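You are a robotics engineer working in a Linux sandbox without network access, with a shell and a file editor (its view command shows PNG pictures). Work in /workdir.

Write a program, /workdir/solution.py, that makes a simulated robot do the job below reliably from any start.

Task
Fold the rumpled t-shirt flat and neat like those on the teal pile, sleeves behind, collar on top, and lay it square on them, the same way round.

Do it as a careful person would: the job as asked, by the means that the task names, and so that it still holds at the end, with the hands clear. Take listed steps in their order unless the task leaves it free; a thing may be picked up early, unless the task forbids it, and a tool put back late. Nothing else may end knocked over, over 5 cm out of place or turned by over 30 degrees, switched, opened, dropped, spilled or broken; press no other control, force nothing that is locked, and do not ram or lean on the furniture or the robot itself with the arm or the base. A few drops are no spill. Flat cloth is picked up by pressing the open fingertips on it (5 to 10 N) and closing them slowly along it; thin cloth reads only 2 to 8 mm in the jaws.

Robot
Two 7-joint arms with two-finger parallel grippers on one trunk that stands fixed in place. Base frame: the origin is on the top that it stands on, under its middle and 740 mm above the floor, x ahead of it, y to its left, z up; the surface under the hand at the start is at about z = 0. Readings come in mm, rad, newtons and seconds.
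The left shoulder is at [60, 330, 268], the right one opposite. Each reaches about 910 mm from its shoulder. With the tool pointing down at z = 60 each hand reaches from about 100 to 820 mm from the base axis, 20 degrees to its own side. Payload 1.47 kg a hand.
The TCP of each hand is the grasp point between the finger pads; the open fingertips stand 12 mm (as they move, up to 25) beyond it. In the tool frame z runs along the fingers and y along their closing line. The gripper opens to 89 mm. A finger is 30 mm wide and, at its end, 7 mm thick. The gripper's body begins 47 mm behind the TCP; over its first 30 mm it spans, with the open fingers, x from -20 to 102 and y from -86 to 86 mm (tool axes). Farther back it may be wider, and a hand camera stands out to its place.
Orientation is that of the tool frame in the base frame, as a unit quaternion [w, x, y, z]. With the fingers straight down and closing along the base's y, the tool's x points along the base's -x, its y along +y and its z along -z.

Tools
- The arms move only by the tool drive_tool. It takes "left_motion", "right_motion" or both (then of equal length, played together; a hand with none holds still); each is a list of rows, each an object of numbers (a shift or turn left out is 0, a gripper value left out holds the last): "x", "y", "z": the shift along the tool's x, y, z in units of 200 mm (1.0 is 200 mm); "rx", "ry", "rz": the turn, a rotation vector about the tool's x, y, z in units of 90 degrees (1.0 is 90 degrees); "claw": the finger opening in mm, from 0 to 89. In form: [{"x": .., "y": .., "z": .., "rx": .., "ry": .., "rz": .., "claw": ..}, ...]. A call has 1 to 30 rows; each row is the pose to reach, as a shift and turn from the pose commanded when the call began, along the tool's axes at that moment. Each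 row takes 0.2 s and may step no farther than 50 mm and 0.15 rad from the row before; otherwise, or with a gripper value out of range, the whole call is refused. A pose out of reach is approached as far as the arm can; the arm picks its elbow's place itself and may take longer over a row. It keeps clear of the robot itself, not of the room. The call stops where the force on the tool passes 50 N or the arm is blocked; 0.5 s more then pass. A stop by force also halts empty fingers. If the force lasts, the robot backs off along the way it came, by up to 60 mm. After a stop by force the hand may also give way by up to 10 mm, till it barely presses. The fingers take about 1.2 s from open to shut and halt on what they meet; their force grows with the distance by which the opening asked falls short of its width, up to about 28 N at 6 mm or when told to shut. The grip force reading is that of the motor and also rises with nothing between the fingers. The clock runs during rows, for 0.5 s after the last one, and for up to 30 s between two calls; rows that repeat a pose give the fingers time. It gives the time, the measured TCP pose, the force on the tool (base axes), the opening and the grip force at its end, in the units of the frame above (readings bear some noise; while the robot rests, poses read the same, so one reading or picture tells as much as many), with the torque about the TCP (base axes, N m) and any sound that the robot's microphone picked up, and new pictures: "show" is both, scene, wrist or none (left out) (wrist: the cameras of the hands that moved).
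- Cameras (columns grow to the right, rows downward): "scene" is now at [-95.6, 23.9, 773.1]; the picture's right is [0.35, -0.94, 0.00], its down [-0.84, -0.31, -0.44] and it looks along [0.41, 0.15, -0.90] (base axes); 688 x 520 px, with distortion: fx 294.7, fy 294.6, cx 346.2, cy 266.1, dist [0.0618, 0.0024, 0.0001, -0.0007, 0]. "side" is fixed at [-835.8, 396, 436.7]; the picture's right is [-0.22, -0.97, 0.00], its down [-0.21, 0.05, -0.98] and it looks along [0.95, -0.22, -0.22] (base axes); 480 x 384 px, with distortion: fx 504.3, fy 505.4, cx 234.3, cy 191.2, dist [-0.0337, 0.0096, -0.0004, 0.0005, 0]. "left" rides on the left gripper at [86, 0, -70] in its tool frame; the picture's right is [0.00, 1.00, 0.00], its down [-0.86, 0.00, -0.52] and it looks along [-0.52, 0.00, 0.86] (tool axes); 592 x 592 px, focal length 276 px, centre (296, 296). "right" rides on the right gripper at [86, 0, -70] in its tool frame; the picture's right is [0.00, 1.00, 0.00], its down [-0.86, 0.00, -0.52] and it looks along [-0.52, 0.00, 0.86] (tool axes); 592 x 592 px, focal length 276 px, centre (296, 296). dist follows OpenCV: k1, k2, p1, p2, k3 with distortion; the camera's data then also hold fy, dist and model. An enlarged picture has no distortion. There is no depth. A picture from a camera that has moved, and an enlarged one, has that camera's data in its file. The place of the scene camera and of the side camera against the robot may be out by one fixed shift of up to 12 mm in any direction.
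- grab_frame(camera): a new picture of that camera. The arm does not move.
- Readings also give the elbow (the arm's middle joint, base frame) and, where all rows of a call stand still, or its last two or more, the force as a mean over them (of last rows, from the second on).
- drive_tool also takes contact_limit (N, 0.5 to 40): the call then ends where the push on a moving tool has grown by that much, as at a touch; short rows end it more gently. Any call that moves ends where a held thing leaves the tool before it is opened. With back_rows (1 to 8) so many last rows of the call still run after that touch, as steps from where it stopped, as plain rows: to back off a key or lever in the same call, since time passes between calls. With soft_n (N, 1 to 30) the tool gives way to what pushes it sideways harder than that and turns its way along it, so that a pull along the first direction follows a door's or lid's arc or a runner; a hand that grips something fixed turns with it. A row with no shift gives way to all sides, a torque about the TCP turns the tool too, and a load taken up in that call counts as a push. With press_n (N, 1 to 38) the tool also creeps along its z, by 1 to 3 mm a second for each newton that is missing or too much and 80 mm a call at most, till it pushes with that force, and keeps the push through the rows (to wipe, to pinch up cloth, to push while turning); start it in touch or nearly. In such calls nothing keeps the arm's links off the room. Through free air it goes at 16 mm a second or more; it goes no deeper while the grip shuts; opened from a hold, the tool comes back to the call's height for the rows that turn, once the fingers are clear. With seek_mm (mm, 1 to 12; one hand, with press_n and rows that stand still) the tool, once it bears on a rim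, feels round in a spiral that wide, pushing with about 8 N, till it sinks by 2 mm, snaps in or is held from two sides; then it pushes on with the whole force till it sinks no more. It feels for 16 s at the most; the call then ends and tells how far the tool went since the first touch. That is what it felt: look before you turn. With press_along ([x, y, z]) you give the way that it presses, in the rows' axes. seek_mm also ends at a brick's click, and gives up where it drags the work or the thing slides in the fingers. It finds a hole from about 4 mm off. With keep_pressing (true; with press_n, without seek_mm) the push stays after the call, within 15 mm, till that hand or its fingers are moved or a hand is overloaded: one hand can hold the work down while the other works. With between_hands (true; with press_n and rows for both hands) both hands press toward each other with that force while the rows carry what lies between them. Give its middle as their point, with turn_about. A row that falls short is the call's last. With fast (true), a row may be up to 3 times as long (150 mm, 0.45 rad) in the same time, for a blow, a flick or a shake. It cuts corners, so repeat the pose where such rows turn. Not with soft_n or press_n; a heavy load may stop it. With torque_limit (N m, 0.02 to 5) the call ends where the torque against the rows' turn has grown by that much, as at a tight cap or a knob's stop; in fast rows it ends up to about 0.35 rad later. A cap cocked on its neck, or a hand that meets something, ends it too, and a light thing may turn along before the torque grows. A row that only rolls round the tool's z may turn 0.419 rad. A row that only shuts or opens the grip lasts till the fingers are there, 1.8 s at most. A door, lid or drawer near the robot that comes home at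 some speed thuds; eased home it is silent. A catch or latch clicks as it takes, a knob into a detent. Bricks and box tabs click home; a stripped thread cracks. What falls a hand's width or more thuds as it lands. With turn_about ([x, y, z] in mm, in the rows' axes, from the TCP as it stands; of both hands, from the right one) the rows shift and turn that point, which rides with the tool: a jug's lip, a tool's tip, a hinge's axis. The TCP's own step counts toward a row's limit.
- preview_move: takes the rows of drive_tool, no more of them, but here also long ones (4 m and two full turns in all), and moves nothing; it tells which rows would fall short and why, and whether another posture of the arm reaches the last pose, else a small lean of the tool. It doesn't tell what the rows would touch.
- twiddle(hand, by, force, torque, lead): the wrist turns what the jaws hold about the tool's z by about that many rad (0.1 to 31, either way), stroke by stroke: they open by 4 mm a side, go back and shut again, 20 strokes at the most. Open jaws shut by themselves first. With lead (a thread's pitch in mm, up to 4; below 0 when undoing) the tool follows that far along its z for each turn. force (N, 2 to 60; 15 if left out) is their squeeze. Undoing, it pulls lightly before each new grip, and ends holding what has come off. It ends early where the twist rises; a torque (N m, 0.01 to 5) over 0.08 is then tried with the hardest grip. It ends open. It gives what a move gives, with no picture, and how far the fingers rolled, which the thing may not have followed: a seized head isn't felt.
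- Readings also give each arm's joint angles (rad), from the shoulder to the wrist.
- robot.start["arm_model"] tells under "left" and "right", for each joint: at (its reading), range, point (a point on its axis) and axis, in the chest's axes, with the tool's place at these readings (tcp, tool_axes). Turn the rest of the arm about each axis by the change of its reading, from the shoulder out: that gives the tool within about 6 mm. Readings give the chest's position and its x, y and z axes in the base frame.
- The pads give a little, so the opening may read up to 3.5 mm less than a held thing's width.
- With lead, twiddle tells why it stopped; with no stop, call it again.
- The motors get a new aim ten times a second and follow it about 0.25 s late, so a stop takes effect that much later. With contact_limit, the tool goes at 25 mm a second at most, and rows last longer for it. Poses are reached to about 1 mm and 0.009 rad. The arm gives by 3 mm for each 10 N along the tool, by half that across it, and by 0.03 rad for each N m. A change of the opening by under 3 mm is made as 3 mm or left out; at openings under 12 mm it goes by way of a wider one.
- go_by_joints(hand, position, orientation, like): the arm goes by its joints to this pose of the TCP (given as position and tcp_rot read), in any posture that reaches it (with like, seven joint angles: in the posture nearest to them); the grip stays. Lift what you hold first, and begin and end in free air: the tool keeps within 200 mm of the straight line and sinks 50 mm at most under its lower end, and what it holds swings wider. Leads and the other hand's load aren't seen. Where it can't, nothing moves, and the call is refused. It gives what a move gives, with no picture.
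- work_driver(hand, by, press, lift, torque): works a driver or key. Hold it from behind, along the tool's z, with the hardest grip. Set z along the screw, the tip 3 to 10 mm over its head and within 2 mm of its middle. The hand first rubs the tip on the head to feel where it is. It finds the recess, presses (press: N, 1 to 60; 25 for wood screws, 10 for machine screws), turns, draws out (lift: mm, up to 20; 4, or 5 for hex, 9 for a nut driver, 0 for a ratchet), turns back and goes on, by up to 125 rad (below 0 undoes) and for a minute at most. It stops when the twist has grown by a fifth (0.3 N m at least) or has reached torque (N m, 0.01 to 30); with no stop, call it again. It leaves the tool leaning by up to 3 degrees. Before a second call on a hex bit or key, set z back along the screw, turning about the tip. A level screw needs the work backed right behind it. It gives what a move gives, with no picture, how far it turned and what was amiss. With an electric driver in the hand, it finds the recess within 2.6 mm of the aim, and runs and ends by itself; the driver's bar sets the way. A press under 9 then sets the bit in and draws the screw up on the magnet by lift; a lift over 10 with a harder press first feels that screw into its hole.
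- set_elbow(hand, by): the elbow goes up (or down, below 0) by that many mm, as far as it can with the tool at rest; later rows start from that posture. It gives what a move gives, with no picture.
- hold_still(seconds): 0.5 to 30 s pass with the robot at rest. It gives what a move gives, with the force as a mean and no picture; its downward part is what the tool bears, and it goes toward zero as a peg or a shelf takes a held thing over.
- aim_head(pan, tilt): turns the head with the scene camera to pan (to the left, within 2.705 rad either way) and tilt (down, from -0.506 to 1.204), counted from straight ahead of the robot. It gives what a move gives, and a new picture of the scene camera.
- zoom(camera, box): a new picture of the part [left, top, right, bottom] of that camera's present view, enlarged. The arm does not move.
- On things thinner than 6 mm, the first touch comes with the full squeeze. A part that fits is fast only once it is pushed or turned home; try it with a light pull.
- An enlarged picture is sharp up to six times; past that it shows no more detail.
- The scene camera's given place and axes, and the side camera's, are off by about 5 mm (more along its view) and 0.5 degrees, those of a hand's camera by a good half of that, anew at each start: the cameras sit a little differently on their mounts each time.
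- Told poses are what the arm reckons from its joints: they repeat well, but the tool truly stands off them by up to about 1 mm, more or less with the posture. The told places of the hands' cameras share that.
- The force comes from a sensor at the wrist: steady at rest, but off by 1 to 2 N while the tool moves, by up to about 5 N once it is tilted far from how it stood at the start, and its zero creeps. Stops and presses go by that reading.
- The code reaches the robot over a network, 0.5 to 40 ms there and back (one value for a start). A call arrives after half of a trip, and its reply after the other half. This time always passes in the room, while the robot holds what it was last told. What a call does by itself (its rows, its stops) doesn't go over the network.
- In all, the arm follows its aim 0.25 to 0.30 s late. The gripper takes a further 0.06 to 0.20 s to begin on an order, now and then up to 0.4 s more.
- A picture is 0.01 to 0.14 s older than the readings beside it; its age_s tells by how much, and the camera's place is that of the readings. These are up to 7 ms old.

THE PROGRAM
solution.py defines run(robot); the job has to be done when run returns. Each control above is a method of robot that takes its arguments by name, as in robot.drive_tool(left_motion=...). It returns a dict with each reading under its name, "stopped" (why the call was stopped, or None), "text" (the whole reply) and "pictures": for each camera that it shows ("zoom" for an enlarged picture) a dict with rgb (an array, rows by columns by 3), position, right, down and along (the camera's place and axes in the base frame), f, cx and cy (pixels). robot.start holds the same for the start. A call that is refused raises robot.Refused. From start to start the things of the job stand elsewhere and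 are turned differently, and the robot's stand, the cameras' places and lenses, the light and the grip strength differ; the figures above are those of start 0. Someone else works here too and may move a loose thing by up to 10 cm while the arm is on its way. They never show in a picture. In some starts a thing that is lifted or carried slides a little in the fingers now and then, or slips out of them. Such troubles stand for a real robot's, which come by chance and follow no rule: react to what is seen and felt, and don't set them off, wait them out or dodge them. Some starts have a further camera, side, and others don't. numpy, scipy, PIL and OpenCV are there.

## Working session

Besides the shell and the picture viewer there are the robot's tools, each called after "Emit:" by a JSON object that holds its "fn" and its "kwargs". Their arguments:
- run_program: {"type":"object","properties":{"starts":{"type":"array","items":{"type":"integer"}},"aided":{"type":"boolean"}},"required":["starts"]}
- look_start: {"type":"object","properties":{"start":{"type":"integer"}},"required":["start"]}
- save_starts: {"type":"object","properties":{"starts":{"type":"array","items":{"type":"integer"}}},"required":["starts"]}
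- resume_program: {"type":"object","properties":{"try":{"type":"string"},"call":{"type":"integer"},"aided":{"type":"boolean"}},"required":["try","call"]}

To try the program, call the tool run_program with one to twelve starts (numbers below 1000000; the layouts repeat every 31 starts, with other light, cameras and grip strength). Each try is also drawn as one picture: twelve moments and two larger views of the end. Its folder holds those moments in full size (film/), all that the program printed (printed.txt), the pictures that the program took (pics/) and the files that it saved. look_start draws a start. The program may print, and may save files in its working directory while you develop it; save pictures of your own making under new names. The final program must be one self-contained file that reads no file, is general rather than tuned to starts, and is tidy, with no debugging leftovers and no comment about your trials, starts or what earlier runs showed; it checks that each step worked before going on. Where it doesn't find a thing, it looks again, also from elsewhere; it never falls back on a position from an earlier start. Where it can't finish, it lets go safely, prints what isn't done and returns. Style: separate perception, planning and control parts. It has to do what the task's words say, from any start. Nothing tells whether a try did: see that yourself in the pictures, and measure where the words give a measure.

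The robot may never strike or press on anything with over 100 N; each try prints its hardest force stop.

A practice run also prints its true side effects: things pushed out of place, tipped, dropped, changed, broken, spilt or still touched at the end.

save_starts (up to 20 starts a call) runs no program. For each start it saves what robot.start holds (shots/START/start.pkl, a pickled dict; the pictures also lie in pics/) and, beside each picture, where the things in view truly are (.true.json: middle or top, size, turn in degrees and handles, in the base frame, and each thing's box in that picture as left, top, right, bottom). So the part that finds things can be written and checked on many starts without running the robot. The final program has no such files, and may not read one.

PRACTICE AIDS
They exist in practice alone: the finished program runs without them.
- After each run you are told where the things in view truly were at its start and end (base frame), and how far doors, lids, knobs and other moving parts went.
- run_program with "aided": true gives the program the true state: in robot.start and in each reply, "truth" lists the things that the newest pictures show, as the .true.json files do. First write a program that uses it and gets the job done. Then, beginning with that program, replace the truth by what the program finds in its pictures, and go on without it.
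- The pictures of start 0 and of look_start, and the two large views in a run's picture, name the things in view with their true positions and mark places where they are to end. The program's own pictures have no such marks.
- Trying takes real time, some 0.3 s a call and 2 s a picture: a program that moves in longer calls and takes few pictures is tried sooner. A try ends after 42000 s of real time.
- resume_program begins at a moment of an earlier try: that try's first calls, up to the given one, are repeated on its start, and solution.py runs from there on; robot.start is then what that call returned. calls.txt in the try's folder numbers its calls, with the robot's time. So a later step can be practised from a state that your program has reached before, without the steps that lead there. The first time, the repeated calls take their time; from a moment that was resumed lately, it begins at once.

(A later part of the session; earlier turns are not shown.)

```bash
cd /workdir; cat src/d_errands.py
```

```text
# ============================================================= planning: the errands

LEVEL = (-24, 0, 24)
UPRIGHT = dict(roll=(0, 0, 0), pitch=LEVEL)
SITES_TRIED = 12
FARTHEST = 560      # for cloth that both hands are to pick up again

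# How far beyond the table's edge the lower end of the open shirt is set down, by (held at
# the shoulders, front up).  The print must stay in view; a face-down shirt is taken by that end.
OVERHANG = {(True, True): 150, (False, True): 65, (True, False): 0, (False, False): -45}

# The hand camera's place, and the middle of its view beside the fingers, in the tool's axes.
CAMERA, CLEAR_VIEW, LOOK_HEIGHT = vec(86, 0, -70), vec(-0.23, 0, 0.973), 480

# Zigzags as (offset from the pack's middle, height of the fingertips).  Cloth that is
# lowered as fast as it is moved sideways lies down where it touches, and turns where
# the hands turn.
HALVING = [(-112, 265), (-102, 228), (100, 12)]
STACKING = [(81, 380), (61, 330), (-109, 160), (-19, 92), (71, 14)]
SIDE_PINCHES = (44, -96)    # along the pack
SIDE_LINE = 90              # across it
SIDE_PATS = (-75, -10, 55)  # along the folded shirt


@dataclass
class Errand:
    """Pinch the cloth, carry it and lay it down.

    A landing is a list of stops: it starts with the cloth hanging, and its last two
    take the opened hands away.  If widest is set, the cloth is first drawn taut.  The
    collar comes to lie to the left (1) or right (-1) of the landing's heading.
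    """
    name: str
    hands: tuple
    pinch: Stop
    opening: float
    landings: callable
    widest: float = 0
    collar: int = 0
    landing: list = None
    plan: Plan = None

    def collar_heading(self):
        return self.landing[0].heading + 90 * self.collar

    def held_line(self):
        """Points on the table along the line at which the cloth is let go."""
        return np.linspace(*(self.landing[-3].tip(h)[:2] for h in HANDS))


def stop_at(frame, across, height, gap=0, **lean):
    return Stop(raised(frame.world((0, across)), height), frame.heading, gap, **lean)


def uncrossed(heading):
    """A heading from the right hand to the left, counted so that a turn never crosses the arms."""
    return 90 + wrap(heading - 90)


def pair_pinches(places):
    """The ways to pinch two places at once: (stop, index of the left hand's place)."""
    ways = [(uncrossed(heading_of(places[i] - places[1 - i])), i) for i in (0, 1)]
    return [(Stop(raised(places.mean(0), 0), heading, norm(places[0] - places[1]), **UPRIGHT), i)
            for heading, i in sorted(ways, key=lambda way: abs(way[0] - 90)) if abs(heading - 90) < 140]


def carries(pinch, hover):
    """Ways from a pinch to where the cloth hangs ready.

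    One hand makes a wide turn once the cloth hangs free; two may need the room in front for it.
    """
    lift = replace(hover, centre=raised(pinch.centre, min(hover.centre[2], 330)), heading=pinch.heading)
    turn, between = hover.heading - pinch.heading, (pinch.centre + hover.centre) / 2
    if not pinch.gap:
        return [[lift, replace(hover, heading=pinch.heading), hover] if abs(turn) > 90 else [lift, hover]]
    in_front = replace(hover, centre=vec(VX, VY * between[1], hover.centre[2]), heading=pinch.heading + turn / 2)
    return [[lift, hover], [lift, in_front, hover]][:1 + (abs(turn) > 45)]


VX, VY = 390, 0.5


def zigzag(frame, sense, base, gap, path, least_roll):
    """A landing along a path that counts to the frame's left (sense 1) or right (-1)."""
    *turns, (end, low) = path
    trailing = tuple(sorted(-sense * roll for roll in (least_roll, 33, 45)))
    return [stop_at(frame, sense * across, base + height, gap, pitch=LEVEL) for across, height in turns] + [
        stop_at(frame, sense * end, base + low, gap, roll=trailing, pitch=LEVEL),
        stop_at(frame, sense * (end + 20), base + low + 55, gap, roll=trailing, pitch=LEVEL),
        stop_at(frame, sense * end, base + 180, max(gap, 220))]


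def drag(site, gap, hang, depth):
    """A landing that sets the cloth's lower edge down up to so far beyond the site, and draws the rest to it.

    What finds no room is heaped under the hands.
    """
    depth, top = min(depth, hang - 15), hang + 20
    path = [(-depth, top), (0, max(top - 1.08 * depth, 30)), (0, 25), (0, 80), (-25, 180)]
    return [stop_at(site, across, height, gap) for across, height in path]


def berth_for(pile):
    """The nearest place at which both hands reach a pile that stands too far to one side."""
    across, y = toward(pile.heading + 90), np.copysign(390, pile.origin[1])
    x = pile.origin[0] + (y - pile.origin[1]) * across[0] / across[1]
    return Frame(vec(np.clip(x, 280, 340), y), pile.heading)


class Planner:
    """Finds places on the table for each errand, and routes there that the arms can go."""

    def __init__(self, postures, table, pile):
        self.postures, self.pile, self.pack_sites = postures, pile, {}
        self.sides = [(hand, side) for hand in HANDS for side in (1, -1)
                      if self.can(self.stacking(hand, side))]
        self.berth = pile if self.sides else berth_for(pile)
        self.open_side = -1 if pile.origin[1] > 0 else 1
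        self.reserved = hull_mask(np.r_[pile_points(pile, 15), pile_points(self.berth, 15)])
        free = ~self.reserved
        feet = [(arm.shoulder, 70) for arm in postures.arms.values()] + [(ball, 50) for ball in MAST[-3:]]
        for centre, radius in feet:
            free &= norm(GRID - centre[:2]) > radius
        self.clear = depth_inside(free & (GRID[..., 0] < ROOM_X[1]))
        self.room = depth_inside(free & table & (GRID[..., 0] < FARTHEST))

    def can(self, route, hands=HANDS):
        return self.postures.plan(route, hands, self.postures.rest, self.pile)

    def sites(self, footprint, fringe, headings, forward, apart=35):
        """Frames with the footprint on the free table, the handiest first.

        The fringe may hang over the table's edge, but not lie on anything.
        """
        centres, found, tried = rectangle((140, 520), (-520, 520), 20), [], []
        for heading in headings:
            room, clear = (sample(layer, centres[:, None] + Frame(vec(0, 0), heading).world(spots)).min(1)
                           for layer, spots in ((self.room, footprint), (self.clear, fringe)))
            cost = (np.abs(centres - (forward, 0)) @ (1.3, 1) + 2 * abs(abs(heading) - 90)
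                    - 3 * np.minimum(clear, 25))
            fits = (room > 0) & (clear > 0)
            found += [(c, Frame(centre, heading)) for c, centre in zip(cost[fits], centres[fits])]
        for _, site in sorted(found, key=lambda f: f[0]):
            if all(site.heading != t.heading or norm(site.origin - t.origin) > apart for t in tried):
                tried.append(site)
                yield site

    def within_reach(self, places):
        """Whether places on the table are neither too near to a shoulder nor too far from one."""
        apart = np.array([norm(places - arm.shoulder[:2]) for arm in self.postures.arms.values()])
        return 140 < apart.min() and apart.max() < 900

    def pick(self, pinch, hands):
        """The stops down to a pinch, or None if the hands can't get there."""
        fingers = [Frame(pinch.tip(h)[:2], pinch.heading).world(rectangle((-5, 5), (-25, 25))) for h in hands]
        if pinch.centre[2] == 0 and not sample(self.clear, np.array(fingers)).all():
            return None
        above = Stop(pinch.centre + (0, 0, 170), pinch.heading, pinch.gap and max(pinch.gap, 200), (-30, 0, 30))
        stops = [above, replace(pinch, centre=pinch.centre + (0, 0, 70), roll=(-15, 0, 15)),
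                 replace(pinch, centre=pinch.centre + (0, 0, 15))]
        return stops if self.can(stops, hands) else None

    def settle(self, errand):
        """The errand with the first landing that can be planned, or None."""
        pinch, pick = errand.pinch, self.pick(errand.pinch, errand.hands)
        landings = errand.landings(max(pinch.gap, 0.9 * errand.widest)) if pick else []
        for landing in itertools.islice(landings, SITES_TRIED):
            for carry in carries(pinch, replace(landing[0], gap=pinch.gap)):
                plan = self.can(pick + carry + landing, errand.hands)
                if plan and all(self.postures.swings(end, self.postures.rest) is not None
                                for end in (plan.first, plan.last)):
                    return replace(errand, landing=landing, plan=plan)
        return None

    def resettle(self, errand, gap, joints, hang=None, front_up=False):
        """The errand planned on for the hands' true gap and the length that hangs, or None."""
        same = [replace(stop, gap=gap) for stop in errand.landing]
        site = Frame(same[-3].centre[:2], same[-3].heading)
        depth = norm(same[0].centre[:2] - site.origin)
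        overhang = OVERHANG[errand.collar > 0, bool(front_up)]
        fitted = [drag(site, gap, hang, depth + overhang * share) for share in (1, 0.7, 0.4, 0)] if hang else []
        for landing in itertools.islice(itertools.chain(fitted, [same], errand.landings(gap)), SITES_TRIED):
            plan = self.postures.plan(same[:1] + landing, errand.hands, joints, self.pile, errand.plan.flips)
            if plan:
                return replace(errand, landing=landing, plan=plan)
        return None

    # ------------------------------------------------------------------- landings

    def trails(self, heading, outward, way):
        """Landings that lay cloth out in a line behind the tip by which it hangs from one hand.

        The hand turns the tip to point the way if it can; otherwise the tip trails and curls up.
        """
        line = rectangle((-225, 235), (-75, 75))
        sites = self.sites(line, np.r_[line, rectangle((-280, 280), (-40, 40))], way * vec(90, 70, 110), 320)
        sites = list(itertools.islice(sites, SITES_TRIED // 2))
        for extras, site in itertools.product(((0, 360, -360), (180, -180)), sites):
            for turn in wrap(site.heading - outward) + vec(*extras):
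                if abs(turn) < (220 if extras[0] == 0 else 100):
                    yield [Stop(raised(site.world((along, 0)), height), heading + turn)
                           for along, height in ((-270, 550), (225, 25), (225, 80), (225, 180))]

    def drags(self, gap, hang, width):
        """Landings that draw the cloth toward the robot, the long and handy ones first."""
        found = []
        for depth in np.arange(hang - 15, 180, -20):
            sites = self.sites(rectangle((-gap / 2, gap / 2), (35 - depth, 10)),
                               rectangle((-width / 2, width / 2), (-depth, 35)), (90, 75, 105), 260)
            found += [(abs(site.origin[1]) + 2 * abs(site.heading - 90) - 3 * depth, drag(site, gap, hang, depth))
                      for site in itertools.islice(sites, 5)]
        return filter(self.can, (landing for _, landing in sorted(found, key=lambda f: f[0])))

    def halvings(self, gap, collar):
        """Landings that halve the shirt where it can be stacked from, first those that allow for a skew."""
        body = rectangle((-125, 125), (-105, 105))
        whole = np.r_[rectangle((-160, 160), (-112, 112)), rectangle((-200, 200), (-50, 50))]
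        sites = [site for site in self.sites(body, whole, range(0, 181, 15), 330, 25)
                 if self.within_reach(site.world(body))]
        sites = [site for k, site in enumerate(sites)
                 if sum(site.heading == other.heading for other in sites[:k]) < SITES_TRIED]
        for skews, site in itertools.product(((5, -5), (0,)), sites):
            landing, heading = zigzag(site, -collar, 0, gap, HALVING, 0), site.heading + 90 * collar
            if all(self.stackable(*site.origin, heading + skew) for skew in skews) and self.can(landing):
                yield landing

    def stackable(self, *pose):
        """Whether a pack at (x, y, heading) can be stacked."""
        if pose not in self.pack_sites:
            self.pack_sites[pose] = self.stack(Frame(vec(*pose[:2]), pose[2])) is not None
        return self.pack_sites[pose]

    def stacking(self, collar_hand, side):
        """The landing on the pile for a pack held at its left (side 1) or right (-1)."""
        ahead = SIDE[collar_hand]
        frame = Frame(self.pile.world((np.mean(SIDE_PINCHES) + 3, 0)), uncrossed(self.pile.heading + 90 - 90 * ahead))
        return zigzag(frame, side * ahead, PILE_TOP, np.ptp(SIDE_PINCHES), STACKING, 15)

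    @staticmethod
    def side_pinch(pack, collar_hand, side):
        return Stop(raised(pack.world((np.mean(SIDE_PINCHES), side * SIDE_LINE)), 0),
                    uncrossed(pack.heading + 90 - 90 * SIDE[collar_hand]), np.ptp(SIDE_PINCHES), **UPRIGHT)

    # -------------------------------------------------------------------- errands

    def draw_out(self, place, heading, way, height=0, opening=50):
        """Hang the shirt from one point and lay it out in a line, to the left (way 1) or right (-1) if it can be."""
        def errand(way, hand, turned):
            return Errand("draw out", (hand,), Stop(raised(place, height), turned, **UPRIGHT), opening,
                          lambda _: self.trails(turned, heading, way))
        hands = sorted(HANDS, key=lambda h: SIDE[h] * (self.pile.origin[1] - 0.3 * place[1]))
        return first_of(self.settle(errand(*choice))
                        for choice in itertools.product((way, -way), hands, heading + vec(0, 45, -45, 90)))

    def take_off(self):
        """Lift the shirt off the pile by its top layer, so that it falls open."""
        return self.draw_out(self.pile.origin, self.pile.heading, self.open_side, PILE_TOP + 25, 30)

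    def spread(self, ends):
        """Hold the shirt taut by its ends and lay what hangs between them out flat."""
        return first_of(self.settle(Errand("spread", HANDS, pinch, 45, lambda gap: self.drags(gap, 300, gap + 70),
                                           SLEEVE_SPAN)) for pinch, _ in pair_pinches(ends))

    def lay(self, places, by_hem):
        """Hold the shirt by its hem or its shoulders and lay it out open."""
        hang, widest, collar = (BODY_LENGTH, BODY_WIDTH, -1) if by_hem else (BODY_LENGTH - 15, SHOULDER_SPAN + 35, 1)
        return first_of(self.settle(Errand("lay", HANDS, pinch, 45, lambda gap: self.drags(gap, hang, 390),
                                           widest, collar)) for pinch, _ in pair_pinches(places))

    def halve(self, fold):
        """Lift the open shirt by its fold line and lay it down with the lower half underneath."""
        def errand(pinch, collar):
            return Errand("halve", HANDS, pinch, 45, lambda gap: self.halvings(gap, collar), FOLD_SPAN + 25, collar)
        return first_of(self.settle(errand(pinch, 1 if left_place else -1))
                        for pinch, left_place in pair_pinches(fold.world([(0, FOLD_SPAN / 2), (0, -FOLD_SPAN / 2)])))

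    def turn(self, pack):
        """Lift the halved shirt by its fold and lay it down so that it can be stacked."""
        return self.halve(Frame(pack.world((9 - PACK_LENGTH / 2, 0)), pack.heading))

    def stack(self, pack):
        """Hold the halved shirt along one side and lay it on the pile with both sides under."""
        return first_of(self.settle(Errand("stack", HANDS, self.side_pinch(pack, *way), 45,
                                           lambda _, way=way: [self.stacking(*way)])) for way in self.sides)

    def pats(self):
        """Plans that bring a hand down on each side fold of the stacked shirt, in threes: over, on, over."""
        hands = sorted(HANDS, key=lambda h: -SIDE[h] * self.pile.origin[1])
        heights = [130, 22, 90, 90, 22, 90, 90, 22, 130]
        for across in (72, -72):
            route = [Stop(raised(self.pile.world((along, across)), PILE_TOP + height), self.pile.heading + 90,
                          roll=(-15, 0, 15), pitch=LEVEL) for along, height in zip(np.repeat(SIDE_PATS, 3), heights)]
            yield first_of(self.can(route, (hand,)) for hand in hands)

    def push(self, start, end):
        """A plan that slides the pile along one of its axes by open fingers at its foot, or None."""
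        line, length = Frame(start, heading_of(end - start)), norm(end - start)
        behind = np.abs(toward(line.heading - self.pile.heading)) @ (PACK_LENGTH, PACK_WIDTH) / 2 + 6
        path = [(-50, 180), (-50, 60), (-35, 3), (length, 3), (length - 30, 12), (length - 50, 180)]
        route = [Stop(raised(line.world((along - behind, 0)), height), line.heading, 0, (-15, 0, 15), (-24, -24, 0))
                 for along, height in path]
        return self.postures.plan(route, ("left" if start[1] > 0 else "right",), self.postures.rest, None)

    def pushes(self, start, end):
        """The pushes that take the pile from one place to another, around the arm's foot."""
        ahead, aside = Frame(start, self.pile.heading).local(end)[:, None] * self.pile.axes()
        corner = max(start + ahead, start + aside,
                     key=lambda c: min(norm(c - arm.shoulder[:2]) for arm in self.postures.arms.values()))
        return filter(None, (self.push(a, b) for a, b in ((start, corner), (corner, end)) if norm(b - a) > 15))


def first_of(candidates):
    return next((c for c in candidates if c is not None), None)


def plan_look(postures, place):
    """A hand and the joint angles of both arms for looking down on a place, or None."""
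    turns = np.array(list(itertools.product(range(-180, 180, 30), range(-30, 31, 15), range(-36, 13, 12))))
    tool, found = tool_axes(*turns.T, 0), []
    sight = tool @ CLEAR_VIEW
    tcp = raised(place, 0) + sight * LOOK_HEIGHT / sight[:, 2:] - tool @ CAMERA
    slant = np.degrees(np.arccos(np.minimum(-sight[:, 2], 1)))
    for hand, away in itertools.product(HANDS, (postures.rest, postures.aside)):
        arm, other = postures.arms[hand], postures.arms[OTHER[hand]].balls(away[OTHER[hand]][None])
        q, miss = arm.reach(tcp, tool)
        balls = arm.balls(q)
        in_view = np.maximum(260 - norm(balls[:, :HAND.start, :2] - place), 0) * (balls[:, :HAND.start, 2] < 400)
        cost = (postures.discomfort(hand, q, balls) + crowding(mutual_gaps(balls, other)[:, 0]) + (slant / 6) ** 2
                + 3 * np.abs(np.sin(np.radians(turns[:, 0]))) + np.abs(turns[:, 0]) / 60 + in_view.sum(1) / 100
                + 3 * (away is postures.aside) - SIDE[hand] * place[1] / 150 + 1e4 * (miss > 1))
        found += [(cost[k], hand, {**away, hand: q[k]}) for k in np.argsort(cost)[:3] if cost[k] < 1e3]
    return first_of((hand, joints) for _, hand, joints in sorted(found, key=lambda f: f[0])
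                    if postures.swings(postures.rest, joints) is not None)
```

```bash
cd /workdir; cat src/a_head.py src/c_arms.py
```

```text
"""Fold a rumpled t-shirt and lay it on the pile of folded ones.

The shirt is hung from its corners till its hem or shoulders show, and is laid out
open by them, front up.  Lifted along a line across its chest, it is laid down halved.
Both hands then pinch it along one side and lay it on the pile in a zigzag, which tucks
both sides and sleeves underneath.  A look after every step decides the next one.

Lengths are in mm and angles in degrees (joint angles in rad), in the base frame.
"""
import contextlib
import itertools
from dataclasses import dataclass, replace

import cv2
import numpy as np
from scipy import ndimage
from scipy.spatial import cKDTree
from scipy.spatial.transform import Rotation

HANDS = ("left", "right")
OTHER = {"left": "right", "right": "left"}
SIDE = {"left": 1, "right": -1}


# ======================================================================= geometry

def vec(*values):
    return np.array(values, float)


def norm(v):
    return np.linalg.norm(v, axis=-1)


def unit(v):
    v = np.asarray(v, float)
    return v / np.maximum(norm(v), 1e-9)[..., None]


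def toward(heading):
    return vec(np.cos(np.radians(heading)), np.sin(np.radians(heading)))


def heading_of(v):
    v = np.asarray(v)
    return np.degrees(np.arctan2(v[..., 1], v[..., 0]))


def wrap(angle):
    return (angle + 180) % 360 - 180


def raised(points, z):
    """The same places on the table, at height z."""
    points = np.asarray(points, float)[..., :2]
    return np.concatenate([points, np.full(points.shape[:-1] + (1,), float(z))], -1)


def rectangle(ahead, aside, step=25):
    """Points that cover the ranges ahead x aside."""
    ticks = [np.linspace(a, b, int(abs(b - a) / step) + 2) for a, b in (ahead, aside)]
    return np.array(list(itertools.product(*ticks)))


@dataclass
class Frame:
    """A place and a heading on the table; local points are (ahead, to the left)."""
    origin: np.ndarray
    heading: float

    def axes(self):
        return np.array([toward(self.heading), toward(self.heading + 90)])

    def world(self, local):
        return self.origin + np.asarray(local, float) @ self.axes()

    def local(self, points):
        return (np.asarray(points)[..., :2] - self.origin) @ self.axes().T


# ================================================================ planning: the arms

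FINGERTIP = 25          # from the TCP to the tips of the shut fingers
ROOM_X = (-170, 625)    # the arms keep between these, clear of the walls
SAFE_GAP = 20           # least clearance of a planned move
MOST_SAG = 60           # of an elbow, before it is raised again
TRIES_PER_ROUTE = 5
ROLLS = np.arange(-60, 61, 15)
PITCHES = vec(-42, -24, -12, 0, 12, 24, 42)
LEANS = np.array(list(itertools.product(ROLLS, PITCHES)), float)

# The mast of the head and its foot, as balls.
MAST = np.array([(-150 * f, 0, 780 * f) for f in np.linspace(0, 0.9, 14)]
                + [(x, 0, 70) for x in (30, 55, 80)])
MAST_RADIUS = 18

# The balls that stand for an arm, from its column to its fingertips.
HAND_BALLS = np.array([(0, 0, -247, 40), (0, 0, -200, 40), (0, 0, -155, 40), (0, 0, -110, 42),
                       (0, 25, -75, 28), (0, -25, -75, 28), (86, 0, -85, 24), (55, 0, -110, 18),
                       (-45, 0, -120, 22), (0, 30, -28, 20), (0, -30, -28, 20), (0, 0, 5, 16)], float)
RADII = np.r_[[78] * 4, [72] * 2, [52] * 4, [48] * 2, [45] * 5, [40] * 2, HAND_BALLS[:, 3]]
TRUNK, LIMB, HAND = slice(0, 8), slice(6, None), slice(17, None)


def tool_axes(heading, roll, pitch, flip):
    """Tool orientations whose fingers close across the heading.

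    Roll swings the fingertips to the left of the heading, pitch swings them against
    it; the camera lies along the heading, or opposite if flipped.
    """
    angles = np.stack(np.broadcast_arrays(heading, roll, pitch), -1)
    down = np.diag([-1.0, 1, -1] if flip else [1.0, -1, -1])
    return Rotation.from_euler("ZXY", angles, degrees=True).as_matrix() @ down


class Arm:
    """Kinematics and shape of one arm; every method takes a batch of postures."""

    def __init__(self, start, hand):
        model, chest = start["arm_model"][hand], np.array(start["chest position"], float)
        self.zero, self.limits = np.array(model["at"]), np.array(model["range"])
        self.points, self.axes = np.array(model["point"]) + chest, unit(model["axis"])
        self.tcp = np.array(model["tcp"]) + chest
        self.tool = Rotation.from_matrix(np.array(model["tool_axes"]).T).as_matrix()
        self.skews = [np.cross(np.eye(3), axis) for axis in self.axes]
        self.shoulder = self.points[0]
        self.to_elbow = np.sign(self.axes[4] @ (self.points[3] - self.points[4]))
        self.roll_sense = -np.sign(self.axes[6] @ self.tool[:, 2])

    def forward(self, q):
        """TCP, tool axes, and the point and axis of each joint."""
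        turn, shift = np.broadcast_to(np.eye(3), (len(q), 3, 3)), np.zeros((len(q), 3))
        points, axes = [], []
        for i, skew in enumerate(self.skews):
            points.append(turn @ self.points[i] + shift)
            axes.append(turn @ self.axes[i])
            angle = (q[:, i] - self.zero[i])[:, None, None]
            turn = turn @ (np.eye(3) + np.sin(angle) * skew + (1 - np.cos(angle)) * (skew @ skew))
            shift = points[-1] - turn @ self.points[i]
        return turn @ self.tcp + shift, turn @ self.tool, np.stack(points, 1), np.stack(axes, 1)

    def solve(self, tcp, tool, q, steps, elbow_up):
        """Joint angles that reach the poses from q, and by how far they miss.

        Without elbow_up the joints take the least motion, as the robot's own do.
        """
        spare = np.broadcast_to(0.03 * elbow_up * np.eye(7)[2][:, None], (len(q), 7, 1))
        for _ in range(steps):
            at, axes, points, joints = self.forward(q)
            twist = 0.5 * np.cross(axes, tool, axis=1).sum(2)
            error = np.concatenate([(tcp - at) / 300, twist, -0.03 * q[:, 2:3]], 1)
            jacobian = np.concatenate([np.cross(joints, at[:, None] - points) / 300, joints, spare], 2)
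            step = np.linalg.solve(jacobian @ jacobian.transpose(0, 2, 1) + 1e-4 * np.eye(7),
                                   jacobian @ error[..., None])[..., 0]
            step *= np.minimum(1, 0.4 / (np.abs(step).max(1, keepdims=True) + 1e-9))
            q = np.clip(q + step, self.limits[:, 0] + 0.05, self.limits[:, 1] - 0.05)
        at, axes = self.forward(q)[:2]
        return q, norm(tcp - at) + 200 * np.linalg.norm(tool - axes, axis=(1, 2))

    def reach(self, tcp, tool, wrist=None):
        """Elbow-up postures; wrist is the camera's heading counted from the arm's own."""
        bearing = heading_of(tcp - 200 * tool[:, :, 2] - self.shoulder)
        if wrist is None:
            wrist = wrap(heading_of(tool[:, :, 0]) - bearing)
        q = np.tile(vec(0, -0.2, 0, 1.9, 0, 1.4, 0), (len(tcp), 1))
        q[:, 0] = np.radians(bearing) * np.sign(self.axes[0, 2])
        q[:, 6] = np.radians(wrist) * self.roll_sense
        return self.solve(tcp, tool, q, 14, True)

    def elbow_sag(self, q):
        """How far the elbow stands aside from its highest place."""
        points = self.forward(q[None])[2][0] - self.shoulder
        return abs(points[3] @ unit(np.cross(points[4], (0, 0, 1))))

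    def straightened(self, a, b, splits=3):
        """Postures from a to b between which the tool keeps near the straight line."""
        tcp, tool = self.forward(np.array([a, (a + b) / 2, b]))[:2]
        between = (tcp[0] + tcp[2]) / 2
        if norm(tcp[1] - between) < 45 or not splits:
            return [a, b]
        q, miss = self.solve(between[None], tool[1:2], (a + b)[None] / 2, 10, True)
        if miss[0] > 3:
            return [a, b]
        return self.straightened(a, q[0], splits - 1) + self.straightened(q[0], b, splits - 1)[1:]

    def balls(self, q):
        tcp, tool, points, axes = self.forward(q)
        shoulder, wrist, elbow = points[:, 0], points[:, 4], (points[:, 2] + points[:, 3]) / 2
        centres = ([shoulder * (1, 1, f) for f in (0.15, 0.4, 0.65, 0.9)]
                   + [shoulder + axes[:, 1] * d for d in (-35, 35)]
                   + [shoulder + (points[:, 2] - shoulder) * f for f in (0.25, 0.5, 0.75, 1)]
                   + [elbow + axes[:, 3] * d for d in (-55, 55)]
                   + [wrist + axes[:, 4] * self.to_elbow * d for d in (300, 240, 180, 120, 60)]
                   + [wrist + axes[:, 5] * d for d in (-30, 30)]
                   + [tcp + tool @ ball[:3] for ball in HAND_BALLS])
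        return np.stack(centres, 1)


def own_gap(balls):
    """Clearance of an arm from the mast, its own trunk, the walls and the table."""
    mast = norm(balls[:, LIMB, None] - MAST) - RADII[LIMB, None] - MAST_RADIUS
    trunk = norm(balls[:, HAND, None] - balls[:, None, TRUNK]) - RADII[HAND, None] - RADII[TRUNK]
    walls = np.minimum(balls[..., 0] - ROOM_X[0], ROOM_X[1] - balls[..., 0]) - RADII
    table = (balls[..., 2] - RADII)[:, 6:-3] + 10
    return np.min([mast.min((1, 2)), trunk.min((1, 2)), walls.min(1), table.min(1)], 0)


def touches(balls, pile):
    """Whether a hand would touch the pile."""
    hand = balls[:, HAND]
    outside = np.concatenate([np.abs(pile.local(hand)) - vec(PACK_LENGTH, PACK_WIDTH) / 2 - 4,
                              hand[..., 2:] - PILE_TOP], -1)
    return (norm(np.maximum(outside, 0)) < RADII[HAND] + 3).any(1)


def mutual_gaps(left, right):
    """Clearance between each posture of one arm and each of the other."""
    a, b = (balls.reshape(-1, 3).astype(np.float32) for balls in (left, right))
    squares = (a * a).sum(1)[:, None] + (b * b).sum(1) - 2 * a @ b.T
    apart = np.sqrt(np.maximum(squares, 0)) - np.tile(RADII, len(right)).astype(np.float32)
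    apart = apart.reshape(len(left), len(RADII), -1) - RADII[:, None].astype(np.float32)
    return apart.min(1).reshape(len(left), len(right), -1).min(2)


@dataclass
class Stop:
    """A place for the fingertips: of one hand, or of both with the left one gap ahead.

    The fingers close across the heading.  Roll and pitch are (least, best, most).
    """
    centre: np.ndarray
    heading: float
    gap: float = 0
    roll: tuple = (-60, 0, 60)
    pitch: tuple = (-45, 0, 45)

    def tip(self, hand):
        return self.centre + np.r_[toward(self.heading), 0] * SIDE[hand] * self.gap / 2


@dataclass
class Plan:
    """For each stop of a route the hands' (TCP, tool axes) on the way there.

    With them go the joint angles at both ends, and the side of each hand's camera.
    """
    legs: list
    first: dict
    last: dict
    flips: dict


def fill_in(route, hands):
    """The route with stops added between distant ones, and where its own stops lie."""
    filled, marks = [route[0]], [0]
    for before, stop in zip(route, route[1:]):
        longest = max(norm(stop.tip(h) - before.tip(h)) for h in hands)
        parts = int(max(longest / 130, abs(stop.heading - before.heading) / 30)) + 1
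        for f in np.arange(1, parts + 1) / parts:
            filled.append(Stop(*(np.add(a, np.subtract(b, a) * f)
                                 for a, b in zip(vars(before).values(), vars(stop).values()))))
        marks.append(len(filled) - 1)
    return filled, marks


def rows_between(start, goal, stride=47):
    """Poses in steps small enough for one row each, alike in number for both hands."""
    turns = {h: Rotation.from_matrix(start[h][1].T @ goal[h][1]).as_rotvec() for h in goal}
    count = max(int(max(norm(goal[h][0] - start[h][0]) / stride, norm(turns[h]) / 0.14)) + 1 for h in goal)
    return [{h: (start[h][0] + (goal[h][0] - start[h][0]) * f,
                 start[h][1] @ Rotation.from_rotvec(turns[h] * f).as_matrix()) for h in goal}
            for f in np.arange(1, count + 1) / count]


def crowding(gap):
    """The cost of coming this near to something."""
    return np.where(gap < SAFE_GAP, 1e4, (np.maximum(60 - gap, 0) / 10) ** 2)


def cheapest_leans(costs):
    """The cheapest sequence of leans that changes gradually: (cost, choices or None)."""
    grid = (len(ROLLS), len(PITCHES)) * costs[0].ndim
    totals = [costs[0].reshape(grid)]
    for cost in costs[1:]:
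        best = totals[-1]
        for axis in range(len(grid)):
            shape = [5 if a == axis else 1 for a in range(len(grid))]
            best = ndimage.grey_erosion(best, structure=-vec(4, 1, 0, 1, 4).reshape(shape),
                                        mode="constant", cval=1e5)
        totals.append(cost.reshape(grid) + best)
    if totals[-1].min() >= 1e4:
        return np.inf, None
    cells, chosen, change = np.moveaxis(np.indices(grid), 0, -1), [], 0
    for total in totals[::-1]:
        index = np.argmin(total + change)
        steps = np.abs(cells - np.unravel_index(index, grid))
        change = np.where(steps.max(-1) > 2, 1e5, (steps ** 2).sum(-1))
        chosen.append(np.unravel_index(index, costs[0].shape))
    return totals[-1].min(), chosen[::-1]


class Postures:
    """Chooses how the tools lean along a route, so that the arms reach and stay clear."""

    def __init__(self, start):
        self.arms = {h: Arm(start, h) for h in HANDS}
        self.rest, self.aside = (
            {h: self.arms[h].reach(vec(x, y * SIDE[h], 410)[None], tool_axes(0, 0, 0, 0)[None])[0][0]
             for h in HANDS} for x, y in ((380, 400), (310, 580)))

    def discomfort(self, hand, q, balls):
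        """The cost of postures of one arm: for being cramped, and for coming near to things."""
        off_axis = norm((balls[:, HAND][:, :2].mean(1) - self.arms[hand].shoulder)[:, :2]) - 70
        awkward = np.maximum(np.c_[0.45 - q[:, 5], 0.5 - q[:, 3], q[:, 3] - 2.85], 0) @ (15, 20, 20)
        return crowding(np.minimum(own_gap(balls), off_axis)) + awkward

    def options(self, hand, route, flip, pile):
        """For each stop and each lean: its cost, pose, joint angles and balls."""
        arm = self.arms[hand]
        tips, headings = np.array([s.tip(hand) for s in route]), np.array([s.heading for s in route])
        ranges = np.array([(s.roll, s.pitch) for s in route], float)[:, None]
        allowed = ((LEANS > ranges[..., 0] - 5) & (LEANS < ranges[..., 2] + 5)).all(2)
        stop, lean = np.nonzero(allowed)
        tool = tool_axes(headings[stop], *LEANS[lean].T, flip)
        tcp = tips[stop] - FINGERTIP * tool[:, :, 2]
        wrist = headings + 180 * flip - heading_of(tips - arm.shoulder)
        q, miss = arm.reach(tcp, tool, (wrist + wrap(wrist[0]) - wrist[0])[stop])
        balls = arm.balls(q)
        leaning = ((LEANS[lean] - ranges[stop, 0, :, 1]) / (30, 15)) ** 2
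        cost = self.discomfort(hand, q, balls) + leaning.sum(1)
        good = (miss < 1) & (cost < 1e4) & (~touches(balls, pile) if pile else True)
        return [tuple(a[good & (stop == k)] for a in (lean, cost, tcp, tool, q, balls))
                for k in range(len(route))]

    @staticmethod
    def lean_costs(options, idle):
        """For each stop the cost of every choice of leans for the moving hands, or None."""
        tables = []
        for at_stop in zip(*options.values()):
            leans, costs, _, _, _, balls = zip(*at_stop)
            table = np.full((len(LEANS),) * len(leans), 1e5)
            if len(leans) == 2:
                table[np.ix_(*leans)] = costs[0][:, None] + costs[1] + crowding(mutual_gaps(*balls))
            else:
                table[leans[0]] = costs[0] + crowding(mutual_gaps(balls[0], idle)[:, 0])
            if table.min() >= 1e4:
                return None
            tables.append(table)
        return tables

    def least_gap(self, traces):
        """The least clearance while the arms pass through these postures together."""
        left, right = (self.arms[h].balls(np.array(traces[h])) for h in HANDS)
        apart = norm(left[:, :, None] - right[:, None]) - RADII[:, None] - RADII
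        return min(apart.min(), own_gap(left).min(), own_gap(right).min())

    def gap_to_keep(self, joints, gap):
        """The clearance to ask of a move from these joint angles, which may be short of it already."""
        return min(gap, self.least_gap({h: [joints[h]] for h in HANDS}) - 5)

    def step(self, row, joints):
        """The joint angles after a row, moved as the robot would; None if it is missed."""
        moved = {h: self.arms[h].solve(tcp[None], tool[None], joints[h][None], 3, False)
                 for h, (tcp, tool) in row.items()}
        if all(miss[0] < 3 for _, miss in moved.values()):
            return {**joints, **{h: q[0] for h, (q, _) in moved.items()}}
        return None

    def sagged(self, hand, q, share=1):
        """Whether an elbow has to be raised, which is sooner where the arm is near to something."""
        sag = self.arms[hand].elbow_sag(q) / (share * MOST_SAG)
        return sag > 1 or (sag > 0.6 and own_gap(self.arms[hand].balls(q[None]))[0] < 2 * SAFE_GAP)

    def rows_till_sag(self, rows, joints):
        """How many of the rows can be driven before an elbow has to be raised."""
        for k, row in enumerate(rows):
            joints = self.step(row, joints)
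            if joints and any(self.sagged(h, joints[h]) for h in row):
                return k + 1
            if joints is None:
                break
        return len(rows)

    def track(self, poses, joints):
        """How many of the poses are reached clear of everything, and the joint angles there."""
        now = {h: [a[0] for a in self.arms[h].forward(joints[h][None])[:2]] for h in poses[0]}
        need = self.gap_to_keep(joints, SAFE_GAP - 5)
        for k, goal in enumerate(poses):
            trace = [joints]
            for row in rows_between(now, goal):
                trace.append(self.step(row, trace[-1]))
                if trace[-1] is None:
                    return k, joints
                for h, (tcp, tool) in row.items():
                    if self.sagged(h, trace[-1][h]):
                        q = self.arms[h].solve(tcp[None], tool[None], trace[-1][h][None], 8, True)[0]
                        trace.append({**trace[-1], h: q[0]})
            if self.least_gap({h: [t[h] for t in trace] for h in HANDS}) < need:
                return k, joints
            now, joints = goal, trace[-1]
        return len(poses), joints

    def plan(self, route, hands, joints, pile, flips=None):
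        """A checked plan for a route that keeps off the pile if one is given, or None.

        With flips the hands go on from the given joint angles with their grip as it is.
        Without, they may start in any posture, and joints only tells of an idle arm.
        """
        route, marks = fill_in(route, hands)
        idle = self.arms[OTHER[hands[0]]].balls(joints[OTHER[hands[0]]][None])
        options = {(h, flip): self.options(h, route, flip, pile)
                   for h in hands for flip in ([flips[h]] if flips else (0, 1))}
        options = {key: value for key, value in options.items() if all(len(o[0]) for o in value)}
        found = []
        for keys in itertools.product(*([key for key in options if key[0] == h] for h in hands)):
            costs = self.lean_costs({key[0]: options[key] for key in keys}, idle)
            if costs:
                found.append((*cheapest_leans(costs), keys, costs))
        for _ in range(TRIES_PER_ROUTE):
            found = sorted((f for f in found if f[1]), key=lambda f: f[0])
            if not found:
                break
            _, cells, keys, costs = found[0]
            picks = [{key[0]: [a[options[key][k][0] == lean][0] for a in options[key][k][2:5]]
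                      for key, lean in zip(keys, cell)} for k, cell in enumerate(cells)]
            poses = [{h: tuple(pick[h][:2]) for h in hands} for pick in picks]
            first = joints if flips else {**joints, **{h: picks[0][h][2] for h in hands}}
            reached, last = self.track(poses, first)
            if reached == len(poses):
                return Plan([poses[a + 1:b + 1] for a, b in zip([-1] + marks, marks)], first, last, dict(keys))
            for k in range(max(reached - 1, 0), reached + 1):
                for axis, lean in enumerate(cells[k]):
                    np.moveaxis(costs[k], axis, 0)[lean] += 15
            found[0] = (*cheapest_leans(costs), keys, costs)
        return None

    def swing(self, hand, start, goal, other, need):
        """The postures by which an empty hand swings clear to the goal, or None."""
        arm = self.arms[hand]
        for way in (arm.straightened(start, goal), np.linspace(start, goal, 4)):
            trace = np.concatenate([np.linspace(a, b, 8) for a, b in zip(way, way[1:])])
            heights = arm.forward(trace)[0][:, 2]
            if (heights.min() >= min(130, heights[0] - 5, heights[-1] - 5)
                    and self.least_gap({hand: trace, OTHER[hand]: [other]}) >= need):
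                return [(hand, q) for q in way[1:] if np.abs(goal - start).max() > 0.02]
        return None

    def swings(self, start, goal, gap=SAFE_GAP - 5):
        """Swings (hand, joint angles) that take both empty hands to the goal, or None."""
        postures = [(start[h], self.rest[h], self.aside[h], goal[h]) for h in HANDS]
        need = self.gap_to_keep(start, gap)
        queue, seen = [((0, 0), [])], {(0, 0)}
        for state, done in queue:
            for target, i in itertools.product((3, 1, 2), (0, 1)):
                after = state[:i] + (target,) + state[i + 1:]
                if after not in seen:
                    way = self.swing(HANDS[i], postures[i][state[i]], postures[i][target],
                                     postures[1 - i][state[1 - i]], need)
                    if way is not None:
                        if after == (3, 3):
                            return done + way
                        seen.add(after)
                        queue.append((after, done + way))
        return None
```

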